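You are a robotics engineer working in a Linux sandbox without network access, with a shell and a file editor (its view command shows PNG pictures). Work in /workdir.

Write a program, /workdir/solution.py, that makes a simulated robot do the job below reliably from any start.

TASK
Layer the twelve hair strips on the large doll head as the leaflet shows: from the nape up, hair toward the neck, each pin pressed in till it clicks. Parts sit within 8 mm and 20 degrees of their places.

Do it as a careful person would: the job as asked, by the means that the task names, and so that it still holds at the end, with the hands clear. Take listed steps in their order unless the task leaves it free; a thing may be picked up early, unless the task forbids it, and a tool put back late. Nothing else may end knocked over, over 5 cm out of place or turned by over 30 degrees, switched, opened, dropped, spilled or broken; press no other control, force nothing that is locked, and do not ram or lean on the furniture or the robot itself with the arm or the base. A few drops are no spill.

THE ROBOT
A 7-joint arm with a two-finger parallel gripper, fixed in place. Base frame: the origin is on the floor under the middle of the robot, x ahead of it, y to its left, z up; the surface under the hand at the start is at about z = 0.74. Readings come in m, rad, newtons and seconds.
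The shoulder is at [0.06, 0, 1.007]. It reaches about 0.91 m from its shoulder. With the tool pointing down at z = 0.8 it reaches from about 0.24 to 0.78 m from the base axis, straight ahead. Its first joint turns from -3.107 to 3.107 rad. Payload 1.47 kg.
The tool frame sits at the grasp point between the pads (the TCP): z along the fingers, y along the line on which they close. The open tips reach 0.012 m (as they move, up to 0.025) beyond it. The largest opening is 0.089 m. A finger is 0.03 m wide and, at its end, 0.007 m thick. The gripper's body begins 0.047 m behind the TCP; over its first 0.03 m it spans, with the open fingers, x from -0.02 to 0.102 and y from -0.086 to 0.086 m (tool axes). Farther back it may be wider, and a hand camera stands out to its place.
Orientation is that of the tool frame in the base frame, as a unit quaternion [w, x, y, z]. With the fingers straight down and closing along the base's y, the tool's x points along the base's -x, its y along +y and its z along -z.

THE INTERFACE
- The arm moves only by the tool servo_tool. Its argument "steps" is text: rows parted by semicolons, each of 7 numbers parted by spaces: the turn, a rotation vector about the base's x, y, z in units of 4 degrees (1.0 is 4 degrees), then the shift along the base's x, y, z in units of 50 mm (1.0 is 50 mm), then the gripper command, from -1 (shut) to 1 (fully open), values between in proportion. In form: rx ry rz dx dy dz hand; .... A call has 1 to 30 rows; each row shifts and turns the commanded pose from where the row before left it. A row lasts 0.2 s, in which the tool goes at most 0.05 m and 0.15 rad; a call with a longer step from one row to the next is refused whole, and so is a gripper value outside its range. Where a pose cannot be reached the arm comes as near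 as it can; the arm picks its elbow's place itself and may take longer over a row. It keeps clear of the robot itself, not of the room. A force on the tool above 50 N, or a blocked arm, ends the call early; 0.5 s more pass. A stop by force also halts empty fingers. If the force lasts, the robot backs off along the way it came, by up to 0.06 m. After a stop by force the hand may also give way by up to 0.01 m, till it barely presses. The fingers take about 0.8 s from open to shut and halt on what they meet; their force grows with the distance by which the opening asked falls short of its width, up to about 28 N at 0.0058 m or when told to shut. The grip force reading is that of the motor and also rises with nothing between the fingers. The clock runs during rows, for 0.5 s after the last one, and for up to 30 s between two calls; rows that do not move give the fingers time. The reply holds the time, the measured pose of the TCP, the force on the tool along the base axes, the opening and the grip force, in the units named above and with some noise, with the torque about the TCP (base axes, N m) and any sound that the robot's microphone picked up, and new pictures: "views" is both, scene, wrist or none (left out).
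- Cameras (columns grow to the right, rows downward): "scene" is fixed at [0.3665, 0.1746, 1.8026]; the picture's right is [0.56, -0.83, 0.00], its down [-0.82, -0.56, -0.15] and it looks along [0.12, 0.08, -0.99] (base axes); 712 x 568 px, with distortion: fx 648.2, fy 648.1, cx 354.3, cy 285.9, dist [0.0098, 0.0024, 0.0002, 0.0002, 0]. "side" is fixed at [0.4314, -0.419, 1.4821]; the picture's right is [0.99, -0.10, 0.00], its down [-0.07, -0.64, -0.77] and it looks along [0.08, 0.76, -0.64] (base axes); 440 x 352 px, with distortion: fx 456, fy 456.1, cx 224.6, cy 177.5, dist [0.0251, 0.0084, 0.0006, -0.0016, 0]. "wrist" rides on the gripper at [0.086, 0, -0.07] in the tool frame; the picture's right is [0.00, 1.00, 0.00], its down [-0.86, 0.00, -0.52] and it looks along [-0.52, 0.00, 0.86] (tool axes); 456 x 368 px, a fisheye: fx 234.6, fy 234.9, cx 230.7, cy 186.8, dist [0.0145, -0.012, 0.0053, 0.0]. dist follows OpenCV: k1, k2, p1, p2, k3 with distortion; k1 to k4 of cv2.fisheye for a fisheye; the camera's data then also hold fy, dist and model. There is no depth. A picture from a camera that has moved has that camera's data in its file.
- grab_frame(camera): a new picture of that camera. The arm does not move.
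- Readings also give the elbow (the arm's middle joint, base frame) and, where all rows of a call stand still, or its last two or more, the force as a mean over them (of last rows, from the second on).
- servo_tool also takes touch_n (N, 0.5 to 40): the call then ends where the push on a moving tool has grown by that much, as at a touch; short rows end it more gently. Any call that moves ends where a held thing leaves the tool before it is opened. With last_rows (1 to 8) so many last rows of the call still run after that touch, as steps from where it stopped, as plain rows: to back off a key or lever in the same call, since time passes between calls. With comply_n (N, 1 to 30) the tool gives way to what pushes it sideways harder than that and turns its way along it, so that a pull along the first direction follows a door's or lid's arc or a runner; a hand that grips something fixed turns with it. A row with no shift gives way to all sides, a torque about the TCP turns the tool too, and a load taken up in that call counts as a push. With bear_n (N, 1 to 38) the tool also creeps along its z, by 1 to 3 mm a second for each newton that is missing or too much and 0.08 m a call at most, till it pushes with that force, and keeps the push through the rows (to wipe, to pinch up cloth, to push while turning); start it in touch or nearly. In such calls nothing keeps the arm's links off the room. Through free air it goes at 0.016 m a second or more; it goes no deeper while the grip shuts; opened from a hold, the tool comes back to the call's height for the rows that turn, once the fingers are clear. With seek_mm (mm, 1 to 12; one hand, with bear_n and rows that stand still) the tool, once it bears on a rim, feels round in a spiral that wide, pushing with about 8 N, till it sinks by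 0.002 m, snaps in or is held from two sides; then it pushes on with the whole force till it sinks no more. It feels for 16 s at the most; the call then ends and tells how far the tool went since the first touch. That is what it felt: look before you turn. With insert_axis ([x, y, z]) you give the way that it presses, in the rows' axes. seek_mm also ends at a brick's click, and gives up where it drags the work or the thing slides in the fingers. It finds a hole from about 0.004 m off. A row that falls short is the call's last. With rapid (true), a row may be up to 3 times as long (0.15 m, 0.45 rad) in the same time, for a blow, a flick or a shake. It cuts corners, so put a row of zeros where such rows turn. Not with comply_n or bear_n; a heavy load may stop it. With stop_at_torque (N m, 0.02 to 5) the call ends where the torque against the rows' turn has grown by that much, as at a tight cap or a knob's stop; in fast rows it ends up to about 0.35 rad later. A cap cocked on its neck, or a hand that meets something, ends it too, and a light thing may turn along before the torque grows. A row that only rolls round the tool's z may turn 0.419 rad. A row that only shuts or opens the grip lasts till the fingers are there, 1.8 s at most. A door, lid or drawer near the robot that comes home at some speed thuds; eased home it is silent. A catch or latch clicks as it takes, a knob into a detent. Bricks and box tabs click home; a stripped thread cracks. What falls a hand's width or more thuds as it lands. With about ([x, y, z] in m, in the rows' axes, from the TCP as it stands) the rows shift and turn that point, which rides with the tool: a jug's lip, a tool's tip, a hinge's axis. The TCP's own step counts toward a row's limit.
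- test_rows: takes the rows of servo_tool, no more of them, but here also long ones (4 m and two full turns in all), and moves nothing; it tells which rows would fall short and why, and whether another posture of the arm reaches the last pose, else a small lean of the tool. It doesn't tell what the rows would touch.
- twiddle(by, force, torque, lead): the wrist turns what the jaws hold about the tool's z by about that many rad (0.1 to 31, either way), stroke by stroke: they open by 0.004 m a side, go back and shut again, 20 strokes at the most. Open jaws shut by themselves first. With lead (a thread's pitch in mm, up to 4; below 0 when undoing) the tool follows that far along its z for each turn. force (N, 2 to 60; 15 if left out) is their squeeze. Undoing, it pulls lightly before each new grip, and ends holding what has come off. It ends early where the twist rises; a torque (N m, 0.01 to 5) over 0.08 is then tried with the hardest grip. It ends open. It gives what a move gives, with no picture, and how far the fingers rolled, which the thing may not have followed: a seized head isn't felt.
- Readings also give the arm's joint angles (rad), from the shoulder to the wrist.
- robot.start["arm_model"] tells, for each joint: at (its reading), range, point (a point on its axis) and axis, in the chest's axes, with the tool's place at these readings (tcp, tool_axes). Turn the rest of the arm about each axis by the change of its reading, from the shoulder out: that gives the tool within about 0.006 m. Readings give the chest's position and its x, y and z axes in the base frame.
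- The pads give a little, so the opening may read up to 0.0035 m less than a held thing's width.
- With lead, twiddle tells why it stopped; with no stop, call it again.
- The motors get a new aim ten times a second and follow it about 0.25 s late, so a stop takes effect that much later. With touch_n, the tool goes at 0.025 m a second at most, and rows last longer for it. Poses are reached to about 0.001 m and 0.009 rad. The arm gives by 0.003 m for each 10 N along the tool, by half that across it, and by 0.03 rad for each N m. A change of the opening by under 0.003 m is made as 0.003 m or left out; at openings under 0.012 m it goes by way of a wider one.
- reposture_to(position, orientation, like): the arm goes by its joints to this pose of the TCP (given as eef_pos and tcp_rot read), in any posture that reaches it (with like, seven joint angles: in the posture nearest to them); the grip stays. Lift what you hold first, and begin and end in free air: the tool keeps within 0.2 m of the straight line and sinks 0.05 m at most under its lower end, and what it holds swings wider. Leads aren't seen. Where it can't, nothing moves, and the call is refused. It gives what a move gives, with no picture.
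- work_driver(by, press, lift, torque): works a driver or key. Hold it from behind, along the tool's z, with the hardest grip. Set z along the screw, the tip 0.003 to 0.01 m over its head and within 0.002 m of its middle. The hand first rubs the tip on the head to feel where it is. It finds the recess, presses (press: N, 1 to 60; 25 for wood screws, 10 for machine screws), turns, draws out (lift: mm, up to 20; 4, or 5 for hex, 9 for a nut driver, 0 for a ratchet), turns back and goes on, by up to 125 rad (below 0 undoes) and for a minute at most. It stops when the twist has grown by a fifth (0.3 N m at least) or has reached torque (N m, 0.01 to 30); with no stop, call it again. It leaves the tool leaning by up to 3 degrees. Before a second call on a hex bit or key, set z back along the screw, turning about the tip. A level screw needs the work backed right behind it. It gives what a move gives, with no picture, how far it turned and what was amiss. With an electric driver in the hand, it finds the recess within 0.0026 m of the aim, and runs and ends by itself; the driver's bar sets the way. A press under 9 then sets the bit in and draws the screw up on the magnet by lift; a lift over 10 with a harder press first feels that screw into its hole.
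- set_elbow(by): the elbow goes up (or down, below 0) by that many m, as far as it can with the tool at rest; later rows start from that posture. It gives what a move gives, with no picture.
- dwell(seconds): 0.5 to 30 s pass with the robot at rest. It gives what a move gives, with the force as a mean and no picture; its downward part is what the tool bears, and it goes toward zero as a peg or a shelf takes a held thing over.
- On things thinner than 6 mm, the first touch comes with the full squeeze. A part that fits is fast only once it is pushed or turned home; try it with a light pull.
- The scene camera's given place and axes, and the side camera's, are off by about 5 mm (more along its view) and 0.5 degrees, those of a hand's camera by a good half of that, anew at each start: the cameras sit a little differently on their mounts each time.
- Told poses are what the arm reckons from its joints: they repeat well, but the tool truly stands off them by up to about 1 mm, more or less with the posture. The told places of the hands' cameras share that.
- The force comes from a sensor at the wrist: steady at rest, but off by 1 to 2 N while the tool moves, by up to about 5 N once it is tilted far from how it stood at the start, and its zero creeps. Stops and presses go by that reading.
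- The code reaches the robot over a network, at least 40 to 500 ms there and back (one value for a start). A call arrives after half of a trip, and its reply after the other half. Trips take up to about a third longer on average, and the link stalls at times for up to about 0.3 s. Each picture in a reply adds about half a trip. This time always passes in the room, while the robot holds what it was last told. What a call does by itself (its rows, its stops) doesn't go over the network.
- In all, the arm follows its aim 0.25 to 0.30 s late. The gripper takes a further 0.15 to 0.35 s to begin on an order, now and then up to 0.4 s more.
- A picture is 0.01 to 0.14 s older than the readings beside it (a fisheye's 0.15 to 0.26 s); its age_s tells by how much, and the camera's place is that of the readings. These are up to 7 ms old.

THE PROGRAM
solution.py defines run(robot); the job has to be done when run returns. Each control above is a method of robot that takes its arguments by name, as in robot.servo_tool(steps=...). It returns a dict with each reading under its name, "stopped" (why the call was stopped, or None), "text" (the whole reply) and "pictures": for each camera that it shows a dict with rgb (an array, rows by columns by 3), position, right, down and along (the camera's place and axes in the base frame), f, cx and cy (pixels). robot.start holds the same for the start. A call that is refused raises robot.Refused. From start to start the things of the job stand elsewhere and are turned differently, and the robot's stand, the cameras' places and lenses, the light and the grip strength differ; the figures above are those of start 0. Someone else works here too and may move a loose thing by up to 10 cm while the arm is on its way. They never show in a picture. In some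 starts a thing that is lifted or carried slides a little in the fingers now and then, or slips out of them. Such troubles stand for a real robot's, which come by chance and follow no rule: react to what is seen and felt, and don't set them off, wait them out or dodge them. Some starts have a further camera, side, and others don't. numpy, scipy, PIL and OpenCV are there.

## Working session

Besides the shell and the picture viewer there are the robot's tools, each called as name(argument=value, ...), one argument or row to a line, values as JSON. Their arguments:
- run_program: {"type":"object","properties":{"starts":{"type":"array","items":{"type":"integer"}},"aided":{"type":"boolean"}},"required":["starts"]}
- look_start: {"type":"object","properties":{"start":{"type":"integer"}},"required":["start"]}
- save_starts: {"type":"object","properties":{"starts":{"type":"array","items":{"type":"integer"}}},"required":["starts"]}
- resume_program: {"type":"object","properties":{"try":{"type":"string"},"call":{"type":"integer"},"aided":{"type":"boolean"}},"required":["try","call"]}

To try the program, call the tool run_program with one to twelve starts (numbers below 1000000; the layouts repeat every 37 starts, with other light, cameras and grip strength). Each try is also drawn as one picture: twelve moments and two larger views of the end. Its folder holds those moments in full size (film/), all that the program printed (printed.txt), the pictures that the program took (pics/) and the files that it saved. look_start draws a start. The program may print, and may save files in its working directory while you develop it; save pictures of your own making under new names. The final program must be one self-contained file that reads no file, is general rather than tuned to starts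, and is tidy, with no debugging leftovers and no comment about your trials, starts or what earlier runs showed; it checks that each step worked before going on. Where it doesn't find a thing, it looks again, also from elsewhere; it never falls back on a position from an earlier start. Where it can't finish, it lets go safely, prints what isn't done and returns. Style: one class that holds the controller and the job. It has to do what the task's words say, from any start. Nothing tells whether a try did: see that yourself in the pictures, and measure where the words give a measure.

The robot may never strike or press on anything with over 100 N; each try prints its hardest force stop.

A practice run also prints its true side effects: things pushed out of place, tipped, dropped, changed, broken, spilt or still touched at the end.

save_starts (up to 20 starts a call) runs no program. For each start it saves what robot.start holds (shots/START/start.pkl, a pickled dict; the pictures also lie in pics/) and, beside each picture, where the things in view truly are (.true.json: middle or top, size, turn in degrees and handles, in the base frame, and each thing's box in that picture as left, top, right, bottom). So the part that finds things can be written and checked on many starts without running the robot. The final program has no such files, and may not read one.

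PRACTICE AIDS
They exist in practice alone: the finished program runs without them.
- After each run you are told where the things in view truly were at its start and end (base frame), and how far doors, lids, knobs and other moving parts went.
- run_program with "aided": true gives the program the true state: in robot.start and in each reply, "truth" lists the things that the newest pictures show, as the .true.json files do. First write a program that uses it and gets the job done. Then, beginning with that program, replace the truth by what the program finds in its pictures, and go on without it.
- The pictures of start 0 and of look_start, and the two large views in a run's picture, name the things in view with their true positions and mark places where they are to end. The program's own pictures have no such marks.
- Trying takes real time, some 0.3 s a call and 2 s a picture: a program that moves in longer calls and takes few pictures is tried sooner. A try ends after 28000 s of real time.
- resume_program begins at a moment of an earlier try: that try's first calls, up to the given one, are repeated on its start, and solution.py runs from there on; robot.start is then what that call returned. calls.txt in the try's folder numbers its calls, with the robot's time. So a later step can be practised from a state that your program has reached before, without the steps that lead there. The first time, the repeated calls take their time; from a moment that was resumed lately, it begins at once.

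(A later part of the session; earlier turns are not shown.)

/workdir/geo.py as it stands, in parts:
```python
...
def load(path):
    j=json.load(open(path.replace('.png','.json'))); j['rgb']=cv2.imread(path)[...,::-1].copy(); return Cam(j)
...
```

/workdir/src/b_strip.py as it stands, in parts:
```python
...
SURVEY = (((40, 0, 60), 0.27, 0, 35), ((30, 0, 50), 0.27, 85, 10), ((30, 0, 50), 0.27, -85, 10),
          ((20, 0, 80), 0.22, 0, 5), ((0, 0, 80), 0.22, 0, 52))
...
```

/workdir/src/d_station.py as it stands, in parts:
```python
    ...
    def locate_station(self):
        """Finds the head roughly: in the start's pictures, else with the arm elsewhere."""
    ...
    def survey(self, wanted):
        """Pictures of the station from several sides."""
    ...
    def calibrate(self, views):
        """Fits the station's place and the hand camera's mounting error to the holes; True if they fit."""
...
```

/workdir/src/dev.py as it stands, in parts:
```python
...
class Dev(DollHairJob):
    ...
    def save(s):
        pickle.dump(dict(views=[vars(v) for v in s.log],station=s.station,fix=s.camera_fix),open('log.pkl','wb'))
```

```bash
cd /workdir; ls; ls src runs; wc -l src/*; cat mk.sh; cat src/a_head.py src/b_strip.py
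```

```text
base.py
body.py
crop.py
geo.py
he1.pkl
heads.pkl
lib.py
mk.sh
ml.py
mont.py
pics
runs
shots
solution.py
src
start0
t1.py
t2.py
t3.py
t4.py
t5.py
t6.py
t7.py
t8.py
v
runs:
002_start1
004_start1
005_start1
006_start1

src:
a_head.py
b_strip.py
c_arm.py
d_station.py
dev.py
  218 src/a_head.py
    7 src/b_strip.py
  257 src/c_arm.py
  133 src/d_station.py
   23 src/dev.py
  638 total
#!/bin/bash
cd /workdir; cat src/[a-y]_*.py > lib.py; cat lib.py "$@" > solution.py
"""Pins twelve hair strips into a doll head, row by row from the nape up.

Frames (4 x 4 matrices, metres):
  station  on the table under the middle of the head, x from the neck to the crown, z up
  strip    where the pin leaves the bound end, y along the hair, z against the pin
  tool     as the robot gives it, with the hand camera on its +x side
"""
from itertools import product
from types import SimpleNamespace

import cv2
import numpy as np
from scipy.optimize import least_squares
from scipy.spatial import cKDTree
from scipy.spatial.transform import Rotation

MM = 0.001
TABLE_Z = 0.74
FULL_OPENING = 0.0888
CAMERA_AT = np.array([0.086, 0.0, -0.07])
CAMERA_LEAN = 31.1

HEAD_RADIUS = 65 * MM
HEAD_CENTRE = np.array([0, 0, 86]) * MM
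CROWN_AXIS = np.array([np.cos(np.radians(18)), 0, np.sin(np.radians(18))])
ROW_ANGLES = (100, 82, 64, 46)
HOLE_PITCH = 30.75 * MM
RACK_HOLES = np.array([[-73 + 56 * k, y, 14] for y in (-125, 125) for k in range(6)]) * MM

# The fixture as boxes (x, y and z ranges in mm), each mirrored in y.
FIXTURE_BOXES = np.array([
    [[-101, 235], [109, 177], [-20, 14]],        # rack
    [[-93, 227], [142.5, 147.5], [-20, 21]],     # its rib
    [[-114, 45], [-44, 44], [-20, 10]],          # foot of the stand
    [[-111, -90], [-20, 20], [-20, 73]],         # its post
]) * MM
FIXTURE_BALLS = np.array([
    [0, 0, 86, 65],                              # head
    [-6, 55, 83, 19],                            # ear
    [-60, 0, 66, 26],                            # neck
    [-75, 0, 62, 27],
    [0, 0, 0, 44],                               # cradle
]) * MM
# What belongs to the neighbouring jobs stays outside these bounds.
NEIGHBOUR_BOXES = np.array([
    [[-110, 230], [247, 295], [-20, 17]],
    [[-40, 15], [-360, -310], [-20, 40]],
    [[-40, 140], [-620, -400], [-20, 115]],
]) * MM
LEAFLET_FOOT, LEAFLET_LEAN, LEAFLET_HEIGHT, WALL_X = 237 * MM, np.radians(28), 0.275, 0.43
TABLE_FRONT, TABLE_SEAM = -157 * MM, -216 * MM


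def pose(rotation=None, position=(0, 0, 0)):
    """Homogeneous matrices from (stacks of) rotations and positions."""
    rotation = np.eye(3) if rotation is None else np.asarray(rotation, float)
    position = np.asarray(position, float)
    out = np.zeros(np.broadcast_shapes(rotation.shape[:-2], position.shape[:-1]) + (4, 4))
    out[..., :3, :3], out[..., :3, 3], out[..., 3, 3] = rotation, position, 1
    return out


def shift(x=0.0, y=0.0, z=0.0):
    return pose(None, np.stack(np.broadcast_arrays(x, y, z), -1))


def turn(axis, degrees):
    vector = np.radians(np.asarray(degrees, float))[..., None] * np.eye(3)["xyz".index(axis)]
    return pose(Rotation.from_rotvec(vector).as_matrix())


def twist(x):
    """A shift x[:3] and a rotation vector x[3:6] as one pose."""
    return pose(Rotation.from_rotvec(x[3:6]).as_matrix(), x[:3])


def inverse(frame):
    back = np.swapaxes(frame[..., :3, :3], -1, -2)
    return pose(back, -(back @ frame[..., :3, 3:])[..., 0])


def apply(frame, points):
    return points @ np.swapaxes(frame[..., :3, :3], -1, -2) + frame[..., None, :3, 3]


def unit(v):
    return v / (np.linalg.norm(v, axis=-1, keepdims=True) + 1e-12)


def angle_between(a, b):
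    """Degrees between the orientations of two (stacks of) poses."""
    trace = (a[..., :3, :3] * b[..., :3, :3]).sum((-1, -2))
    return np.degrees(np.arccos(np.clip((trace - 1) / 2, -1, 1)))


def straight_line(a, b, count):
    """Poses from a to b, both included."""
    t = np.linspace(0, 1, count)[:, None]
    vector = Rotation.from_matrix(b[:3, :3] @ a[:3, :3].T).as_rotvec()
    return pose(Rotation.from_rotvec(t * vector).as_matrix() @ a[:3, :3], a[:3, 3] + t * (b[:3, 3] - a[:3, 3]))


def hand_down(yaw, pitch=0.0, roll=0.0):
    """Fingers down, the camera on the side given by yaw; a positive pitch raises the camera."""
    return turn("z", yaw) @ turn("x", 180) @ turn("y", pitch) @ turn("x", roll)


def box_distance(points, box):
    out = np.abs(points - box.mean(1)) - (box[:, 1] - box[:, 0]) / 2
    return np.sqrt((np.maximum(out, 0) ** 2).sum(-1)) + np.minimum(out.max(-1), 0)


def seats():
    """Where the strips belong in the station frame, nape row first."""
    back = np.array([-CROWN_AXIS[2], 0, CROWN_AXIS[0]])
    out = []
    for polar, side in product(np.radians(ROW_ANGLES), (-1, 0, 1)):
        around = side * HOLE_PITCH / (HEAD_RADIUS * np.sin(polar))
        normal = np.cos(polar) * CROWN_AXIS + np.sin(polar) * (np.cos(around) * back + [0, np.sin(around), 0])
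        hair = unit(normal * (normal @ CROWN_AXIS) - CROWN_AXIS)
        out.append(pose(np.c_[np.cross(hair, normal), hair, normal], HEAD_CENTRE + HEAD_RADIUS * normal))
    return np.array(out)


def fingertip(opening):
    """How far the fingertips reach beyond the tool's origin."""
    return np.sqrt((55 * MM) ** 2 - (opening / 2 - 9 * MM) ** 2) - 30 * MM


def finger_points(opening):
    """Points on both fingers, in the tool frame."""
    inner, tip = opening / 2, fingertip(opening)
    return np.array([[x * MM, side * (inner + outer * (7 + 0.42 * back) * MM), tip - back * MM]
                     for side in (-1, 1) for outer in (0, 1)
                     for back, xs in ((0, (-15, -9, -3, 3, 9, 15)), (6, (-15, 15)), (14, (-15, 0, 15)),
                                      (25, (-15, 15)), (38, (-15, 0, 15))) for x in xs])


def hand_balls(opening):
    """Balls (x, y, z, radius) that cover the hand behind its fingers, in the tool frame."""
    knuckle, level = opening / 2 / MM + 26, fingertip(opening) / MM - 61
    balls = [[90, 0, -77, 24], [70, 0, -105, 12], [50, 0, -122, 12], [-36, 0, -108, 20], [-36, 0, -132, 20],
             [0, 0, -96, 31], [0, 0, -160, 40], [0, 0, -190, 44], [0, 0, -225, 50], [0, 0, -255, 50]]
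    for side in (-1, 1):
        balls += [[0, side * knuckle, level, 17], [0, side * (knuckle - 12), level + 14, 17],
                  [0, side * (knuckle + 43) / 2, (level - 91) / 2, 16],
                  [0, side * 10, -66, 22], [0, side * 30, -66, 22], [0, side * 23, -96, 31], [0, side * 10, -125, 39]]
        balls += [[x, side * y, -50, 4] for x in (-17, 17) for y in (10, 28, 43)]
    return np.array(balls) * MM


def make_view(picture, correction=None):
    """A picture with its camera; the correction is applied in the camera's own axes."""
    u, _, vt = np.linalg.svd(np.c_[picture["right"], picture["down"], picture["along"]])
    told = pose(u @ vt, picture["position"])
    return SimpleNamespace(
        rgb=np.asarray(picture["rgb"]), told=told, frame=told if correction is None else told @ correction,
        focal=np.array([picture["f"], picture.get("fy", picture["f"])]),
        centre=np.array([picture["cx"], picture["cy"]]),
        dist=np.asarray(picture.get("dist", np.zeros(5)), float), fisheye=picture.get("model") == "fisheye")


def radial(view, t):
    """The lens's stretch at the angle (fisheye) or slope t."""
    k = view.dist[:4] if view.fisheye else view.dist[[0, 1, 4]]
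    return np.polyval(np.r_[k[::-1], 1], t * t)


def project(view, points):
    local = (points - view.frame[:3, 3]) @ view.frame[:3, :3]
    r = np.hypot(local[..., 0], local[..., 1]) + 1e-12
    t = np.arctan2(r, local[..., 2]) if view.fisheye else r / np.maximum(local[..., 2], 1e-3)
    return local[..., :2] * (t * radial(view, t) / r)[..., None] * view.focal + view.centre


def rays(view, pixels):
    m = (np.asarray(pixels, float) - view.centre) / view.focal
    r = t = np.hypot(m[..., 0], m[..., 1]) + 1e-12
    for _ in range(4):
        t = r / radial(view, t)
    t = t if view.fisheye else np.arctan(t)
    return np.concatenate([m * (np.sin(t) / r)[..., None], np.cos(t)[..., None]], -1) @ view.frame[:3, :3].T


def on_level(view, pixels, z):
    """Where the rays through these pixels meet the height z."""
    d = rays(view, pixels)
    return view.frame[:3, 3] + d * ((z - view.frame[2, 3]) / np.minimum(d[..., 2], -1e-3))[..., None]


def sample(image, pixels):
    """Bilinear samples of a one-channel image."""
    x = np.clip(pixels[..., 0], 0, image.shape[1] - 1.001)
    y = np.clip(pixels[..., 1], 0, image.shape[0] - 1.001)
    i, j = y.astype(int), x.astype(int)
    x, y = x - j, y - i
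    return ((image[i, j] * (1 - x) + image[i, j + 1] * x) * (1 - y)
            + (image[i + 1, j] * (1 - x) + image[i + 1, j + 1] * x) * y)


def dark_dots(view, size):
    """Sub-pixel centres of dark dots about `size` pixels across, and the map of their contrast."""
    grey = view.rgb.astype(np.float32).mean(2)
    reach = 2 * int(round(1.3 * size)) + 1
    ground = cv2.morphologyEx(cv2.GaussianBlur(grey, (0, 0), 0.8), cv2.MORPH_CLOSE,
                              cv2.getStructuringElement(cv2.MORPH_ELLIPSE, (reach, reach)))
    fine = cv2.GaussianBlur(grey, (0, 0), max(0.9, size / 4.5))
    contrast = (ground - fine) / (ground + 30)
    peaks = (fine == cv2.erode(fine, np.ones((5, 5)))) & (contrast > 0.18)
    y, x = np.nonzero(peaks[1:-1, 1:-1])
    y, x = y + 1, x + 1
    dx = (fine[y, x - 1] - fine[y, x + 1]) / (2 * (fine[y, x - 1] + fine[y, x + 1]) - 4 * fine[y, x] + 1e-6)
    dy = (fine[y - 1, x] - fine[y + 1, x]) / (2 * (fine[y - 1, x] + fine[y + 1, x]) - 4 * fine[y, x] + 1e-6)
    return np.c_[x + dx, y + dy], contrast


SEATS = seats()
CAMERA = pose(None, CAMERA_AT) @ turn("y", -CAMERA_LEAN) @ turn("z", 90)
FREE_AIR = 0.04
SURVEY = (((40, 0, 60), 0.27, 0, 35), ((30, 0, 50), 0.27, 85, 10), ((30, 0, 50), 0.27, -85, 10),
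          ((20, 0, 80), 0.22, 0, 5), ((0, 0, 80), 0.22, 0, 52))
STRIP_MIDDLE = np.array([[0, 19.5, 0]]) * MM
STRIP_BODY = np.array([[x,y,z] for x in (-9,9) for y in (-3.5,3.5) for z in (0,8)]+[[0,0,-10.3]]+[[x,y,z] for x in (-14,14) for y,z in ((20,5),(20,10),(42,0),(42,3))])*MM
def strip_distance(p):
    return np.minimum(box_distance(p,np.array([[-9,9],[-3.5,8],[0,9]])*MM),box_distance(p,np.array([[-14,14],[8,42],[0,10]])*MM))
```

```bash
cd /workdir; cat src/c_arm.py src/d_station.py src/dev.py
```

```text
class DollHairJob:
    """Drives the arm and does the job."""

    def __init__(self, robot):
        self.robot = robot
        start = robot.start
        model, chest = start["arm_model"], pose(np.transpose(start["chest axes"]), start["chest position"])
        u, _, vt = np.linalg.svd(np.transpose(model["tool_axes"]))
        self.model_joints, self.limits = np.array(model["at"]), np.array(model["range"])
        self.model_points = apply(chest, np.array(model["point"]))
        self.model_axes = unit(np.array(model["axis"]) @ chest[:3, :3].T)
        self.model_tool = chest @ pose(u @ vt, model["tcp"])
        self.sounds = ""
        self.note(start)
        self.aim = self.tool
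        self.opening = self.width
        self.camera_fix = np.eye(4)
        self.station = None
        self.loose = []
        self.seated = []
        self.held = None

    # ---------------------------------------------------------------- kinematics

    def forward(self, joints):
        """Tool poses, and a point and the axis of each joint, for rows of joint angles."""
        frame, points, axes = np.tile(np.eye(4), (len(joints), 1, 1)), [], []
        for k, (point, axis) in enumerate(zip(self.model_points, self.model_axes)):
            points.append(frame[:, :3, :3] @ point + frame[:, :3, 3])
            axes.append(frame[:, :3, :3] @ axis)
            angle = (joints[:, k] - self.model_joints[k])[:, None, None]
            cross = np.cross(np.eye(3), axis)
            spin = np.eye(3) + np.sin(angle) * cross + (1 - np.cos(angle)) * (cross @ cross)
            frame = frame @ pose(spin, point - spin @ point)
        return frame @ self.model_tool, np.stack(points, 1), np.stack(axes, 1)

    def solve(self, tools, seed=None):
        """Joint angles for tool poses, the elbow upright unless seeded, and which of them are usable."""
        if seed is None:
            away = tools[:, :3, 3] - 0.2 * tools[:, :3, 2] - self.model_points[0]
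            bearing = np.arctan2(away[:, 1], away[:, 0])
            yaw = np.arctan2(tools[:, 1, 0] + tools[:, 0, 1], tools[:, 0, 0] - tools[:, 1, 1])
            joints = np.tile([0, 0.3, 0, 1.7, 0, 1.1, 0], (len(tools), 1))
            joints[:, 0], joints[:, 6] = bearing, (bearing - yaw + np.pi) % (2 * np.pi) - np.pi
        else:
            joints = np.broadcast_to(seed, (len(tools), 7)).copy()
        low, high = self.limits[:, 0] + 0.04, self.limits[:, 1] - 0.04
        for step in range(26):
            at, points, axes = self.forward(joints)
            error = np.c_[tools[:, :3, 3] - at[:, :3, 3],
                          0.3 * Rotation.from_matrix(tools[:, :3, :3] @ np.swapaxes(at[:, :3, :3], 1, 2)).as_rotvec()]
            columns = np.concatenate([np.cross(axes, at[:, None, :3, 3] - points), 0.3 * axes], 2)
            wish = np.zeros_like(joints)
            if seed is None and step < 20:
                wish[:, 2], wish[:, 4] = -0.4 * joints[:, 2], -0.1 * joints[:, 4]
                wish[:, 6] = np.clip(joints[:, 6], -2.8, 2.8) - joints[:, 6]
            rest = error - (wish[:, None] @ columns)[:, 0]
            gram = np.swapaxes(columns, 1, 2) @ columns + 2e-4 * np.eye(6)
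            change = wish + (columns @ np.linalg.solve(gram, rest[..., None]))[..., 0]
            change *= np.minimum(1, 0.35 / (np.abs(change).max(1, keepdims=True) + 1e-9))
            joints = np.clip(joints + change, low, high)
        usable = (np.linalg.norm(error, axis=1) < 0.5 * MM) & (joints[:, 3] > 0.42) & (np.abs(joints[:, 2]) < 1.7)
        return joints, usable & (self.self_clearance(joints) > 0)

    def self_clearance(self, joints):
        """Room between the hand and the robot's own column, upper arm and forearm."""
        tools, points, _ = self.forward(joints)
        probes = apply(tools, np.array([[0.09, 0, -0.077], [0, 0, -0.03], [0, 0, -0.11], [0, 0, -0.2]]))
        radii = np.array([0.03, 0.06, 0.055, 0.05])
        shoulder, elbow, wrist = points[:, 0], points[:, 3], points[:, 5]
        room = []
        for a, b, radius, count in ((shoulder - [0, 0, 0.4], shoulder, 0.09, 4), (shoulder, elbow, 0.08, 4),
                                    (elbow, wrist, 0.06, 2)):
            along, offset = (b - a)[:, None], probes[:, :count] - a[:, None]
            t = np.clip((offset * along).sum(-1) / (along ** 2).sum(-1), 0, 1)[..., None]
            room.append((np.linalg.norm(offset - t * along, axis=-1) - radius - radii[:count]).min(1))
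        return np.min(room, 0)

    # ---------------------------------------------------------------- clearance

    def fixture_distance(self, points):
        """Distance from points to the table, the head on its stand and the racks."""
        p = (points - self.station[:3, 3]) @ self.station[:3, :3]
        p[..., 1] = np.abs(p[..., 1])
        distance = p[..., 2].copy()
        for box in FIXTURE_BOXES:
            np.minimum(distance, box_distance(p, box), out=distance)
        for ball in FIXTURE_BALLS:
            np.minimum(distance, np.sqrt(((p - ball[:3]) ** 2).sum(-1)) - ball[3], out=distance)
        return distance

    def room_distance(self, points):
        """Distance from points to the fixture, the leaflets, the wall and the neighbours' things."""
        p = (points - self.station[:3, 3]) @ self.station[:3, :3]
        leaflet = (LEAFLET_FOOT - p[..., 0]) * np.cos(LEAFLET_LEAN) + p[..., 2] * np.sin(LEAFLET_LEAN)
        distance = np.minimum(np.maximum(leaflet, p[..., 2] - LEAFLET_HEIGHT), WALL_X - p[..., 0])
        for box in NEIGHBOUR_BOXES:
            np.minimum(distance, box_distance(p, box), out=distance)
        return np.minimum(distance, self.fixture_distance(points))

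    def strips_distance(self, points, strips):
        """Distance from points to the nearest of these strip poses, up to 40 mm."""
        distance = np.full(points.shape[:-1], 0.04)
        for strip in strips:
            near = ((points - apply(strip, STRIP_MIDDLE)) ** 2).sum(-1) < 0.07 ** 2
            distance[near] = np.minimum(distance[near], strip_distance(apply(inverse(strip), points[near])))
        return distance

    def hand_clearance(self, tools, opening, strips=()):
        """For each tool pose the room round the fingers and the room round the rest of the hand."""
        fingers, balls = finger_points(opening), hand_balls(opening)
        points = apply(tools, np.vstack([fingers, balls[:, :3]]))
        distance = self.room_distance(points)
        if len(strips):
            distance = np.minimum(distance, self.strips_distance(points, strips) + (distance > 0.04))
        return distance[:, :len(fingers)].min(1), (distance[:, len(fingers):] - balls[:, 3]).min(1)

    def arm_clearance(self, joints):
        """For each posture the room round the wrist and the forearm."""
        _, points, _ = self.forward(joints)
        t = np.linspace(0, 1, 6)[:, None]
        return self.room_distance(points[:, None, 5] * (1 - t) + points[:, None, 3] * t).min(1) - 0.075

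    def travel_clearance(self, tools):
        """The least room round the hand and what it holds, for each tool pose."""
        if self.station is None:
            return tools[:, 2, 3] - TABLE_Z - 0.25
        room = np.minimum(*self.hand_clearance(tools, max(self.opening, self.width), self.other_strips()))
        if self.held is not None:
            points = apply(tools @ self.held, STRIP_BODY)
            room = np.minimum(room, self.room_distance(points).min(1))
            room = np.minimum(room, self.strips_distance(points, self.other_strips()).min(1))
        return room

    def other_strips(self, but=None):
        return [s.frame for s in self.loose if s is not but] + [self.station @ SEATS[k] for k in self.seated]

    # ---------------------------------------------------------------- motion

    def note(self, reply):
        w, x, y, z = reply["tcp_rot"]
        self.tool = pose(Rotation.from_quat([x, y, z, w]).as_matrix(), reply["eef_pos"])
        self.joints = np.array(reply["joint angles"])
        self.width, self.stopped = reply["grip_width"], reply.get("stopped")
        self.force = np.array(reply.get("mean force") or reply["wrist_force"])
        self.sounds += "".join(line for line in reply["text"].splitlines() if line.startswith("heard"))

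    def send(self, poses, **options):
        """Sends poses, the first being the present aim, as rows."""
        grip = np.clip(2 * self.opening / FULL_OPENING - 1, -1, 1)
        spins = Rotation.from_matrix(poses[1:, :3, :3] @ np.swapaxes(poses[:-1, :3, :3], 1, 2)).as_rotvec(degrees=True)
        rows = np.c_[spins / 4, np.diff(poses[:, :3, 3], axis=0) / 0.05, np.full(len(spins), grip)]
        self.note(self.robot.servo_tool(steps="; ".join(" ".join(f"{v:.5f}" for v in row) for row in rows), **options))
        self.aim = poses[-1]
        if self.stopped:
            passed = np.concatenate([straight_line(a, b, 21) for a, b in zip(poses[:-1], poses[1:])])
            miss = np.linalg.norm(passed[:, :3, 3] - self.tool[:3, 3], axis=1) + MM * angle_between(passed, self.tool)
            self.aim = passed[miss.argmin()]

    def move(self, *targets, step=0.03, rest=0, **options):
        """Goes straight through the targets; True if nothing stopped it."""
        poses = [self.aim]
        for target in targets:
            rows = max(np.linalg.norm(target[:3, 3] - poses[-1][:3, 3]) / step, angle_between(target, poses[-1]) / 7)
            poses += list(straight_line(poses[-1], target, max(1, int(np.ceil(rows - 1e-6))) + 1)[1:])
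        poses = np.array(poses + [poses[-1]] * rest)
        for first in range(0, len(poses) - 1, 30):
            self.send(poses[first:first + 31], **options)
            if self.stopped:
                return False
        return True

    def set_opening(self, opening):
        self.opening = opening
        self.move(self.aim)

    def arrived(self, target):
        return np.linalg.norm(self.tool[:3, 3] - target[:3, 3]) < 3 * MM and angle_between(self.tool, target) < 1.5

    def way_out(self, tool, joints):
        """A pose in free air, and its posture, that a straight move joins to this one; None if there is none."""
        room = self.travel_clearance(tool[None])[0]
        if room >= FREE_AIR or self.station is None:
            return tool, joints
        inward = (self.model_points[0] - tool[:3, 3]) * [1, 1, 0]
        off_head = (tool[:3, 3] - self.station[:3, 3]) * [1, 1, 0]
        ways = unit(np.array([[0, 0, 1], -tool[:3, 2], unit(inward) + [0, 0, 1], unit(inward) + [0, 0, 0.4],
                              unit(off_head) + [0, 0, 1], unit(off_head) + [0, 0, 0.3]]))
        lengths = np.arange(1, 16) * 0.01
        tools = (pose(None, ways[:, None] * lengths[:, None]) @ tool).reshape(-1, 4, 4)
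        rooms = self.travel_clearance(tools).reshape(len(ways), -1)
        postures, usable = self.solve(tools, joints)
        open_way = np.cumprod(usable.reshape(rooms.shape) & (rooms > min(room, 0.01) - 0.5 * MM), axis=1) > 0
        merit = np.where(open_way, np.minimum(rooms, FREE_AIR) - 0.02 * lengths, -1).ravel()
        best = merit.argmax()
        return (tools[best], postures[best]) if merit[best] > 0.6 * FREE_AIR else None

    def swing_is_clear(self, a, b):
        path = np.linspace(a, b, 3 + int(np.abs(b - a).max() / 0.06))
        if self.self_clearance(path).min() < -0.01:
            return False
        room = self.travel_clearance(self.forward(path)[0])
        if self.station is not None:
            room = np.minimum(room, self.arm_clearance(path))
        return room.min() >= min(0.5 * FREE_AIR, room[0] - MM, room[-1] - MM)

    def route(self, a, b):
        """Postures through which the arm swings clear from a to b; None if none is found."""
        if self.swing_is_clear(a, b):
            return [b]
        ends = self.forward(np.array([a, (a + b) / 2, b]))[0]
        seeds = np.array([a, (a + b) / 2, b])
        for rise, pull in ((0.04, 0), (0.08, 0), (0.08, 0.06), (0.14, 0.04), (0.2, 0.1)):
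            inward = unit((self.model_points[0] - ends[:, :3, 3]) * [1, 1, 0])
            (up_a, middle, up_b), usable = self.solve(pose(None, inward * pull + [0, 0, rise]) @ ends, seeds)
            for needed, stops in (([1], [middle]), ([0], [up_a]), ([2], [up_b]), ([0, 2], [up_a, up_b]),
                                  ([0, 1, 2], [up_a, middle, up_b])):
                if usable[needed].all() and all(map(self.swing_is_clear, [a] + stops, stops + [b])):
                    return stops + [b]
        return None

    def swing(self, joints, target=None):
        """Goes by the joints to a posture, whose tool pose is the target."""
        target = self.forward(joints[None])[0][0] if target is None else target
        x, y, z, w = Rotation.from_matrix(target[:3, :3]).as_quat().tolist()
        try:
            self.note(self.robot.reposture_to(position=target[:3, 3].tolist(), orientation=[w, x, y, z],
                                              like=joints.tolist()))
            self.aim = self.tool if self.stopped else target
        except self.robot.Refused:
            path = np.linspace(self.joints, joints, 2 + int(np.abs(joints - self.joints).max() / 0.3))
            self.move(*self.forward(path)[0][1:-1], target)
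        if self.stopped or not self.arrived(target):
            self.aim = self.tool if self.stopped or not self.arrived(self.aim) else self.aim
            return False
        return True

    def go(self, target):
        """Brings the tool to the target by way of free air; True if it got there."""
        (posture,), (usable,) = self.solve(target[None])
        if not usable:
            return False
        if self.station is not None and np.abs(posture - self.joints).max() < 0.6:
            room = self.travel_clearance(straight_line(self.aim, target, 20))
            if room.min() >= min(0.012, room[0], room[-1]) - 0.5 * MM:
                return self.move(target, rest=1) and self.arrived(target)
        leave, enter = self.way_out(self.aim, self.joints), self.way_out(target, posture)
        stops = self.route(leave[1], enter[1]) if leave and enter else None
        if stops is None:
            return False
        if leave[0] is not self.aim and not self.move(leave[0]):
            return False
        if not (all(self.swing(stop) for stop in stops[:-1]) and self.swing(enter[1], enter[0])):
            return False
        return enter[0] is target or (self.move(target, rest=1) and self.arrived(target))

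    # ---------------------------------------------------------------- the station

    def look(self, camera="wrist"):
        view = make_view(self.robot.grab_frame(camera=camera)["pictures"][camera],
                         self.camera_fix if camera == "wrist" else None)
        view.opening = self.width
        if camera == "wrist":
            self.tool = view.told @ inverse(CAMERA)
        return view

    @staticmethod
    def facing(point, distance, attitudes, raised=0.0):
        """Tool poses with these attitudes whose camera sees the point, so many degrees above its axis."""
        sight = (CAMERA @ turn("x", raised) @ shift(z=distance))[:3, 3]
        return pose(attitudes[..., :3, :3], point - attitudes[..., :3, :3] @ sight)

    @staticmethod
    def find_head(view):
        """The station frame that best explains the dark dots of a picture as the head's holes, and its score."""
        top = TABLE_Z + SEATS[4, 2, 3]
        distance = np.linalg.norm(on_level(view, view.centre, top) - view.frame[:3, 3])
        dots, contrast = dark_dots(view, np.clip(view.focal[0] * 4.5 * MM / distance, 3, 6))
        pale = cv2.medianBlur(np.ascontiguousarray(view.rgb.min(2)), 11)
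        dots = dots[sample(pale, dots) > 0.55 * np.percentile(pale, 99)]
        middles = on_level(view, dots, top)
        middles = middles[np.hypot(middles[:, 0], middles[:, 1]) < 1.0]
        if not len(middles):
            return None, 0.0
        normals = SEATS[:, :3, 2]
        around = np.radians(np.arange(0, 360, 30))
        rim = np.c_[0.85 * np.cos(around), 0.85 * np.sin(around), np.full(12, 0.527)]
        pattern = HEAD_CENTRE + HEAD_RADIUS * np.vstack([normals, unit(normals[:-3] + normals[3:]), rim])
        dark = np.minimum(cv2.dilate(contrast, np.ones((3, 3))), 0.4)
        plain = cv2.GaussianBlur(contrast, (0, 0), 1.0)
        best = None, 0.0
        for yaw in range(0, 360, 3):
            frames = pose(None, middles) @ turn("z", yaw) @ pose(None, -SEATS[4, :3, 3])
            pixels = project(view, apply(frames, pattern))
            score = sample(dark, pixels[:, :12]).mean(1) - 1.5 * sample(plain, pixels[:, 12:]).mean(1)
            if score.max() > best[1]:
                best = frames[score.argmax()], score.max()
        return best

    def locate_station(self):
        """Finds the head roughly: in the start's pictures, else with the arm elsewhere."""
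        views = [make_view(picture) for picture in self.robot.start["pictures"].values()]
        for bearing in (None, 0, 45, -45, 90, -90):
            if bearing is not None:
                outlook = turn("z", bearing) @ shift(0.36, 0, TABLE_Z + 0.38) @ hand_down(0, 40)
                self.go(outlook)
                views = [self.look(camera) for camera in self.robot.start["pictures"]]
            frame, score = max(map(self.find_head, views), key=lambda found: found[1])
            if score > 0.27:
                self.station = frame
                return True
        return False

    def survey(self, wanted):
        """Pictures of the station from several sides."""
        views = []
        for (x, y, z), distance, yaw, pitch in wanted:
            options = np.array(list(product((0, -20, 20), (0, -10, 10, -20), (0, 0.04))))
            options = options[np.argsort(np.abs(options) @ [0.5, 1, 300], kind="stable")]
            point = apply(self.station, np.array([[x, y, z]]) * MM)[0]
            tools = np.array([self.facing(point, distance + further, self.station @ hand_down(yaw + dy, pitch + dp), 8)
                              for dy, dp, further in options])
            usable = self.solve(tools)[1] & (self.travel_clearance(tools) > 0.035)
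            if any(self.go(tool) for tool in tools[usable][:3]):
                views.append(self.look())
        return views

    def match_holes(self, view, dots, tolerance):
        """Pairs of a hole of the head or the racks (station frame) and the dot that shows it."""
        holes = np.vstack([SEATS[:, :3, 3], RACK_HOLES])
        normals = np.vstack([SEATS[:, :3, 2], np.tile([0, 0, 1], (len(RACK_HOLES), 1))]) @ self.station[:3, :3].T
        points = apply(self.station, holes)
        pixels = project(view, points)
        miss, nearest = cKDTree(dots).query(pixels)
        good = (miss < tolerance) & ((unit(view.frame[:3, 3] - points) * normals).sum(1) > 0.6)
        good &= sample(self.hidden(view), pixels) == 0
        good[12:] &= ~self.behind_head(view.frame[:3, 3], points[12:])
        return holes[good], dots[nearest[good]]

    def calibrate(self, views):
        """Fits the station's place and the hand camera's mounting error to the holes; True if they fit."""
        if len(views) < 3:
            return False
        top = apply(self.station, SEATS[4:5, :3, 3])[0]
        dots = [dark_dots(view, view.focal[0] * 4.5 * MM / np.linalg.norm(top - view.frame[:3, 3]))[0] for view in views]
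        first, x = self.station, np.zeros(12)
        spread = np.r_[[4 * MM] * 3, [0.008] * 3, 0.02, 0.02, 3 * MM, 0.001, 0.001, 0.05]

        def adopt(x):
            self.camera_fix, self.station = twist(x[:6]), first @ twist(x[6:])
            for view in views:
                view.frame = view.told @ self.camera_fix

        def misses(x):
            adopt(x)
            return np.concatenate([(project(view, apply(self.station, holes)) - seen).ravel()
                                   for view, (holes, seen) in zip(views, pairs)] + [0.5 * x / spread])

        for tolerance in (8, 4, 2, 1.5):
            pairs = [self.match_holes(view, found, tolerance) for view, found in zip(views, dots)]
            x = least_squares(misses, x, x_scale=spread, loss="soft_l1", f_scale=0.5).x
            error = misses(x)[:-12]
        return sum(len(holes) >= 10 for holes, _ in pairs) >= 3 and np.sqrt(np.mean(error ** 2)) < 0.6

    def behind_head(self, eye, points, margin=3 * MM):
        """Which points the head hides from an eye."""
        centre = apply(self.station, HEAD_CENTRE[None])[0]
        line = points - eye
        t = np.clip(((centre - eye) * line).sum(-1) / (line ** 2).sum(-1), 0, 1)[..., None]
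        return (np.linalg.norm(eye + t * line - centre, axis=-1) < HEAD_RADIUS + margin) & (t[..., 0] < 1)

    @staticmethod
    def hidden(view):
        """Mask of the pixels that the hand covers or that lie outside the lens's circle."""
        mask = np.ones(view.rgb.shape[:2], np.uint8)
        cv2.circle(mask, tuple(np.round(view.centre).astype(int).tolist()), int(1.01 * view.focal[0]), 0, -1)
        mask[[0, -1]] = mask[:, [0, -1]] = 1
        inner, tip = view.opening / 2 / MM, fingertip(view.opening) / MM
        parts = [list(product((-20, 21), range(-60, 61, 20), (-46, -60)))]
        for side in (-1, 1):
            parts.append([(x, side * (inner + y), tip - z) for x, y, z in product((-16, 16), (0, 7.5), (-0.5, 40))])
            parts.append([(x, side * (inner + y), tip - z) for x, y, z in product((-10, 10), (5, 13), (15, 40))])
            parts.append([(x, side * (inner + y), tip - z) for x in (-15, 16)
                          for y, z in ((2, 36), (19, 36), (2, 75), (42, 58), (42, 75))])
        for part in parts:
            pixels = project(view, apply(view.told @ inverse(CAMERA), np.array(part) * MM))
            cv2.fillConvexPoly(mask, cv2.convexHull(np.round(pixels).astype(np.int32)), 1)
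        return mask


import pickle, time, os
np.set_printoptions(precision=4, suppress=True, linewidth=170)
class Dev(DollHairJob):
    def __init__(s, robot):
        s.log=[]; s.tag=''; s.clock=0
        super().__init__(robot)
    def note(s, reply):
        super().note(reply); s.clock=reply.get('clock',s.clock); s.reply=reply
        if s.stopped: print('   [stopped %.1f] %s'%(s.clock,s.stopped[:110]),s.force)
    def look(s, camera='wrist'):
        v=super().look(camera); v.tag=s.tag; v.clock=s.clock; s.log.append(v); return v
    def swing(s, joints, target=None):
        ok=super().swing(joints,target)
        if not ok or np.abs(s.joints-joints).max()>0.35: print('   [swing %.1f]'%s.clock,ok,joints.round(2),s.joints)
        return ok
    def go(s,target):
        ok=super().go(target)
        if not ok: print('   [go failed %.1f]'%s.clock,target[:3,3],s.tool[:3,3],s.joints)
        return ok
    def save(s):
        pickle.dump(dict(views=[vars(v) for v in s.log],station=s.station,fix=s.camera_fix),open('log.pkl','wb'))
```

```bash
cd /workdir; cat > src/x1.py <<'EOF'

def run(robot):
    j=Dev(robot)
    t=time.process_time()
    print('found',j.locate_station(), j.station[:3,3], np.degrees(np.arctan2(j.station[1,0],j.station[0,0])))
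    j.tag='survey'
    views=j.survey(SURVEY)
    print('views',len(views),j.clock,time.process_time()-t)
    print('calib',j.calibrate(views), j.station[:3,3], np.degrees(np.arctan2(j.station[1,0],j.station[0,0])))
    print(j.camera_fix[:3,3]*1000, Rotation.from_matrix(j.camera_fix[:3,:3]).as_rotvec(degrees=True))
    j.save()
EOF
./mk.sh src/dev.py src/x1.py; cat geo.py | head -50; cat mont.py ml.py; python3 -c "
import json;d=json.load(open('shots/8/pics/000_scene.true.json'));print(json.dumps(d)[:1500])"
```

```text
import numpy as np, cv2, pickle, json
from scipy.spatial.transform import Rotation as Rot
np.set_printoptions(precision=4, suppress=True, linewidth=160)
class Cam:
    def __init__(s,pic):
        s.rgb=pic.get('rgb'); s.o=np.array(pic['position'],float)
        M=np.c_[pic['right'],pic['down'],pic['along']].astype(float); U,_,V=np.linalg.svd(M); s.R=U@V
        s.f=np.array([pic['f'],pic.get('fy',pic['f'])]); s.c=np.array([pic['cx'],pic['cy']]); s.d=np.array(pic.get('dist',[0]*5),float); s.fish=pic.get('model')=='fisheye'
    def proj(s,P):
        q=(np.asarray(P,float)-s.o)@s.R; d=s.d
        if s.fish:
            r=np.hypot(q[...,0],q[...,1])+1e-12; t=np.arctan2(r,q[...,2]); t2=t*t
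            k=t*(1+t2*(d[0]+t2*(d[1]+t2*(d[2]+t2*d[3]))))/r
            return q[...,:2]*k[...,None]*s.f+s.c
        x=q[...,0]/q[...,2]; y=q[...,1]/q[...,2]; r2=x*x+y*y; k=1+r2*(d[0]+r2*(d[1]+r2*d[4]))
        return np.stack([x*k+2*d[2]*x*y+d[3]*(r2+2*x*x),y*k+d[2]*(r2+2*y*y)+2*d[3]*x*y],-1)*s.f+s.c
    def ray(s,uv):
        m=(np.asarray(uv,float)-s.c)/s.f; d=s.d
        if s.fish:
            r=np.hypot(m[...,0],m[...,1])+1e-12; t=r.copy()
            for _ in range(6): t2=t*t; t=r/(1+t2*(d[0]+t2*(d[1]+t2*(d[2]+t2*d[3]))))
            v=np.concatenate([m*(np.sin(t)/r)[...,None],np.cos(t)[...,None]],-1)
        else:
            x=m.copy()
            for _ in range(5):
                r2=(x*x).sum(-1); k=1+r2*(d[0]+r2*(d[1]+r2*d[4])); a,b=x[...,0],x[...,1]
                x=(m-np.stack([2*d[2]*a*b+d[3]*(r2+2*a*a),d[2]*(r2+2*b*b)+2*d[3]*a*b],-1))/k[...,None]
            v=np.concatenate([x,np.ones_like(x[...,:1])],-1); v/=np.linalg.norm(v,axis=-1,keepdims=True)
        return v@s.R.T
    def onz(s,uv,z):
        v=s.ray(uv); return s.o+v*((z-s.o[2])/v[...,2])[...,None]
    def view(s,c,half=0.035,n=450,up=(0,0,1)):
        a=np.asarray(c)-s.o; a/=np.linalg.norm(a); r=np.cross(a,up); r/=np.linalg.norm(r); d=np.cross(a,r)
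        g=np.linspace(-half,half,n); P=np.asarray(c)+g[None,:,None]*r+g[:,None,None]*d
        uv=s.proj(P).astype(np.float32)
        return cv2.remap(s.rgb[...,::-1].copy(),uv[...,0],uv[...,1],cv2.INTER_CUBIC),(r,d)
    def ortho(s,c,half,n,yaw=0):
        a=np.radians(yaw); r=np.array([np.cos(a),np.sin(a),0]); d=np.array([np.sin(a),-np.cos(a),0])
        g=np.linspace(-half,half,n); P=np.asarray(c)+g[None,:,None]*r+g[:,None,None]*d
        uv=s.proj(P).astype(np.float32)
        return cv2.remap(s.rgb[...,::-1].copy(),uv[...,0],uv[...,1],cv2.INTER_CUBIC)
def load(path):
    j=json.load(open(path.replace('.png','.json'))); j['rgb']=cv2.imread(path)[...,::-1].copy(); return Cam(j)
def tri(cams,uvs):
    A=np.zeros((3,3)); b=np.zeros(3)
    for c,uv in zip(cams,uvs):
        v=c.ray(uv); M=np.eye(3)-np.outer(v,v); A+=M; b+=M@c.o
    return np.linalg.solve(A,b)
import sys,cv2,numpy as np
def mont(ims,cols,out,s=1):
    ims=[cv2.resize(i,None,fx=s,fy=s,interpolation=cv2.INTER_CUBIC) if s!=1 else i for i in ims]
    h=max(i.shape[0] for i in ims); w=max(i.shape[1] for i in ims)
    rows=(len(ims)+cols-1)//cols; M=np.zeros((rows*h,cols*w,3),np.uint8)
    for k,i in enumerate(ims): M[k//cols*h:k//cols*h+i.shape[0],k%cols*w:k%cols*w+i.shape[1]]=i
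    cv2.imwrite(out,M)
if __name__=='__main__':
    mont([cv2.imread(f) for f in sys.argv[4:]],int(sys.argv[2]),sys.argv[1],float(sys.argv[3]))
import sys,pickle,cv2,numpy as np
from mont import mont
L=pickle.load(open(sys.argv[1]+'/log.pkl','rb')); a,b=int(sys.argv[2]),int(sys.argv[3]); x0,y0,x1,y1=map(int,sys.argv[4:8]); s=float(sys.argv[8]); cols=int(sys.argv[9])
ims=[]
for k,l in list(enumerate(L))[a:b]:
    im=cv2.resize((255*(l['pic']['rgb'][y0:y1,x0:x1,::-1]/255.)**0.75).astype(np.uint8),None,fx=s,fy=s,interpolation=cv2.INTER_CUBIC); cv2.putText(im,f"{k} {l['tag']}",(4,16),0,0.55,(255,0,0),2); ims.append(im)
mont(ims,cols,'v/a.png')
{"time_s": 0.0, "things": [{"name": "pinned hair strip", "centre": [0.512, -0.372, 0.744], "size": [0.028, 0.046, 0.021], "yaw": 106.0, "tilt": 18, "foot_top_z": [0.727, 0.762], "box": [145, 296, 181, 326]}, {"name": "pinned hair strip", "centre": [0.194, -0.481, 0.751], "size": [0.028, 0.046, 0.021], "yaw": -40.0, "tilt": 2, "foot_top_z": [0.74, 0.762], "box": [379, 222, 414, 258]}, {"name": "pinned hair strip", "centre": [0.354, -0.21, 0.744], "size": [0.028, 0.046, 0.021], "yaw": 132.0, "tilt": 18, "foot_top_z": [0.727, 0.762], "box": [245, 414, 284, 455]}, {"name": "pinned hair strip", "centre": [0.308, -0.146, 0.744], "size": [0.028, 0.046, 0.021], "yaw": -131.0, "tilt": 18, "foot_top_z": [0.727, 0.762], "box": [280, 464, 323, 506]}, {"name": "pinned hair strip", "centre": [0.393, -0.445, 0.744], "size": [0.028, 0.046, 0.021], "yaw": 77.0, "tilt": 18, "foot_top_z": [0.727, 0.762], "box": [233, 250, 269, 276]}, {"name": "pinned hair strip", "centre": [0.05, -0.489, 0.751], "size": [0.028, 0.046, 0.021], "yaw": -91.0, "tilt": 171, "foot_top_z": [0.737, 0.764], "box": [474, 237, 510, 257]}, {"name": "pinned hair strip", "centre": [0.098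, -0.382, 0.751], "size": [0.028, 0.046, 0.021], "yaw": -9.0, "tilt": 2, "foot_top_z": [0.74, 0.762], "box": [447, 292, 478, 331]}, {"name": "pinned hair strip", "centre": [0.023, -0.408, 0.751], "size": [0.028, 0.046, 0.021], "yaw": 50.0, "tilt": 2, "foot_top_z": [0.74, 0.762], "box": [493, 275, 532, 313]}, {"name": "pinned hair strip", "cen
```

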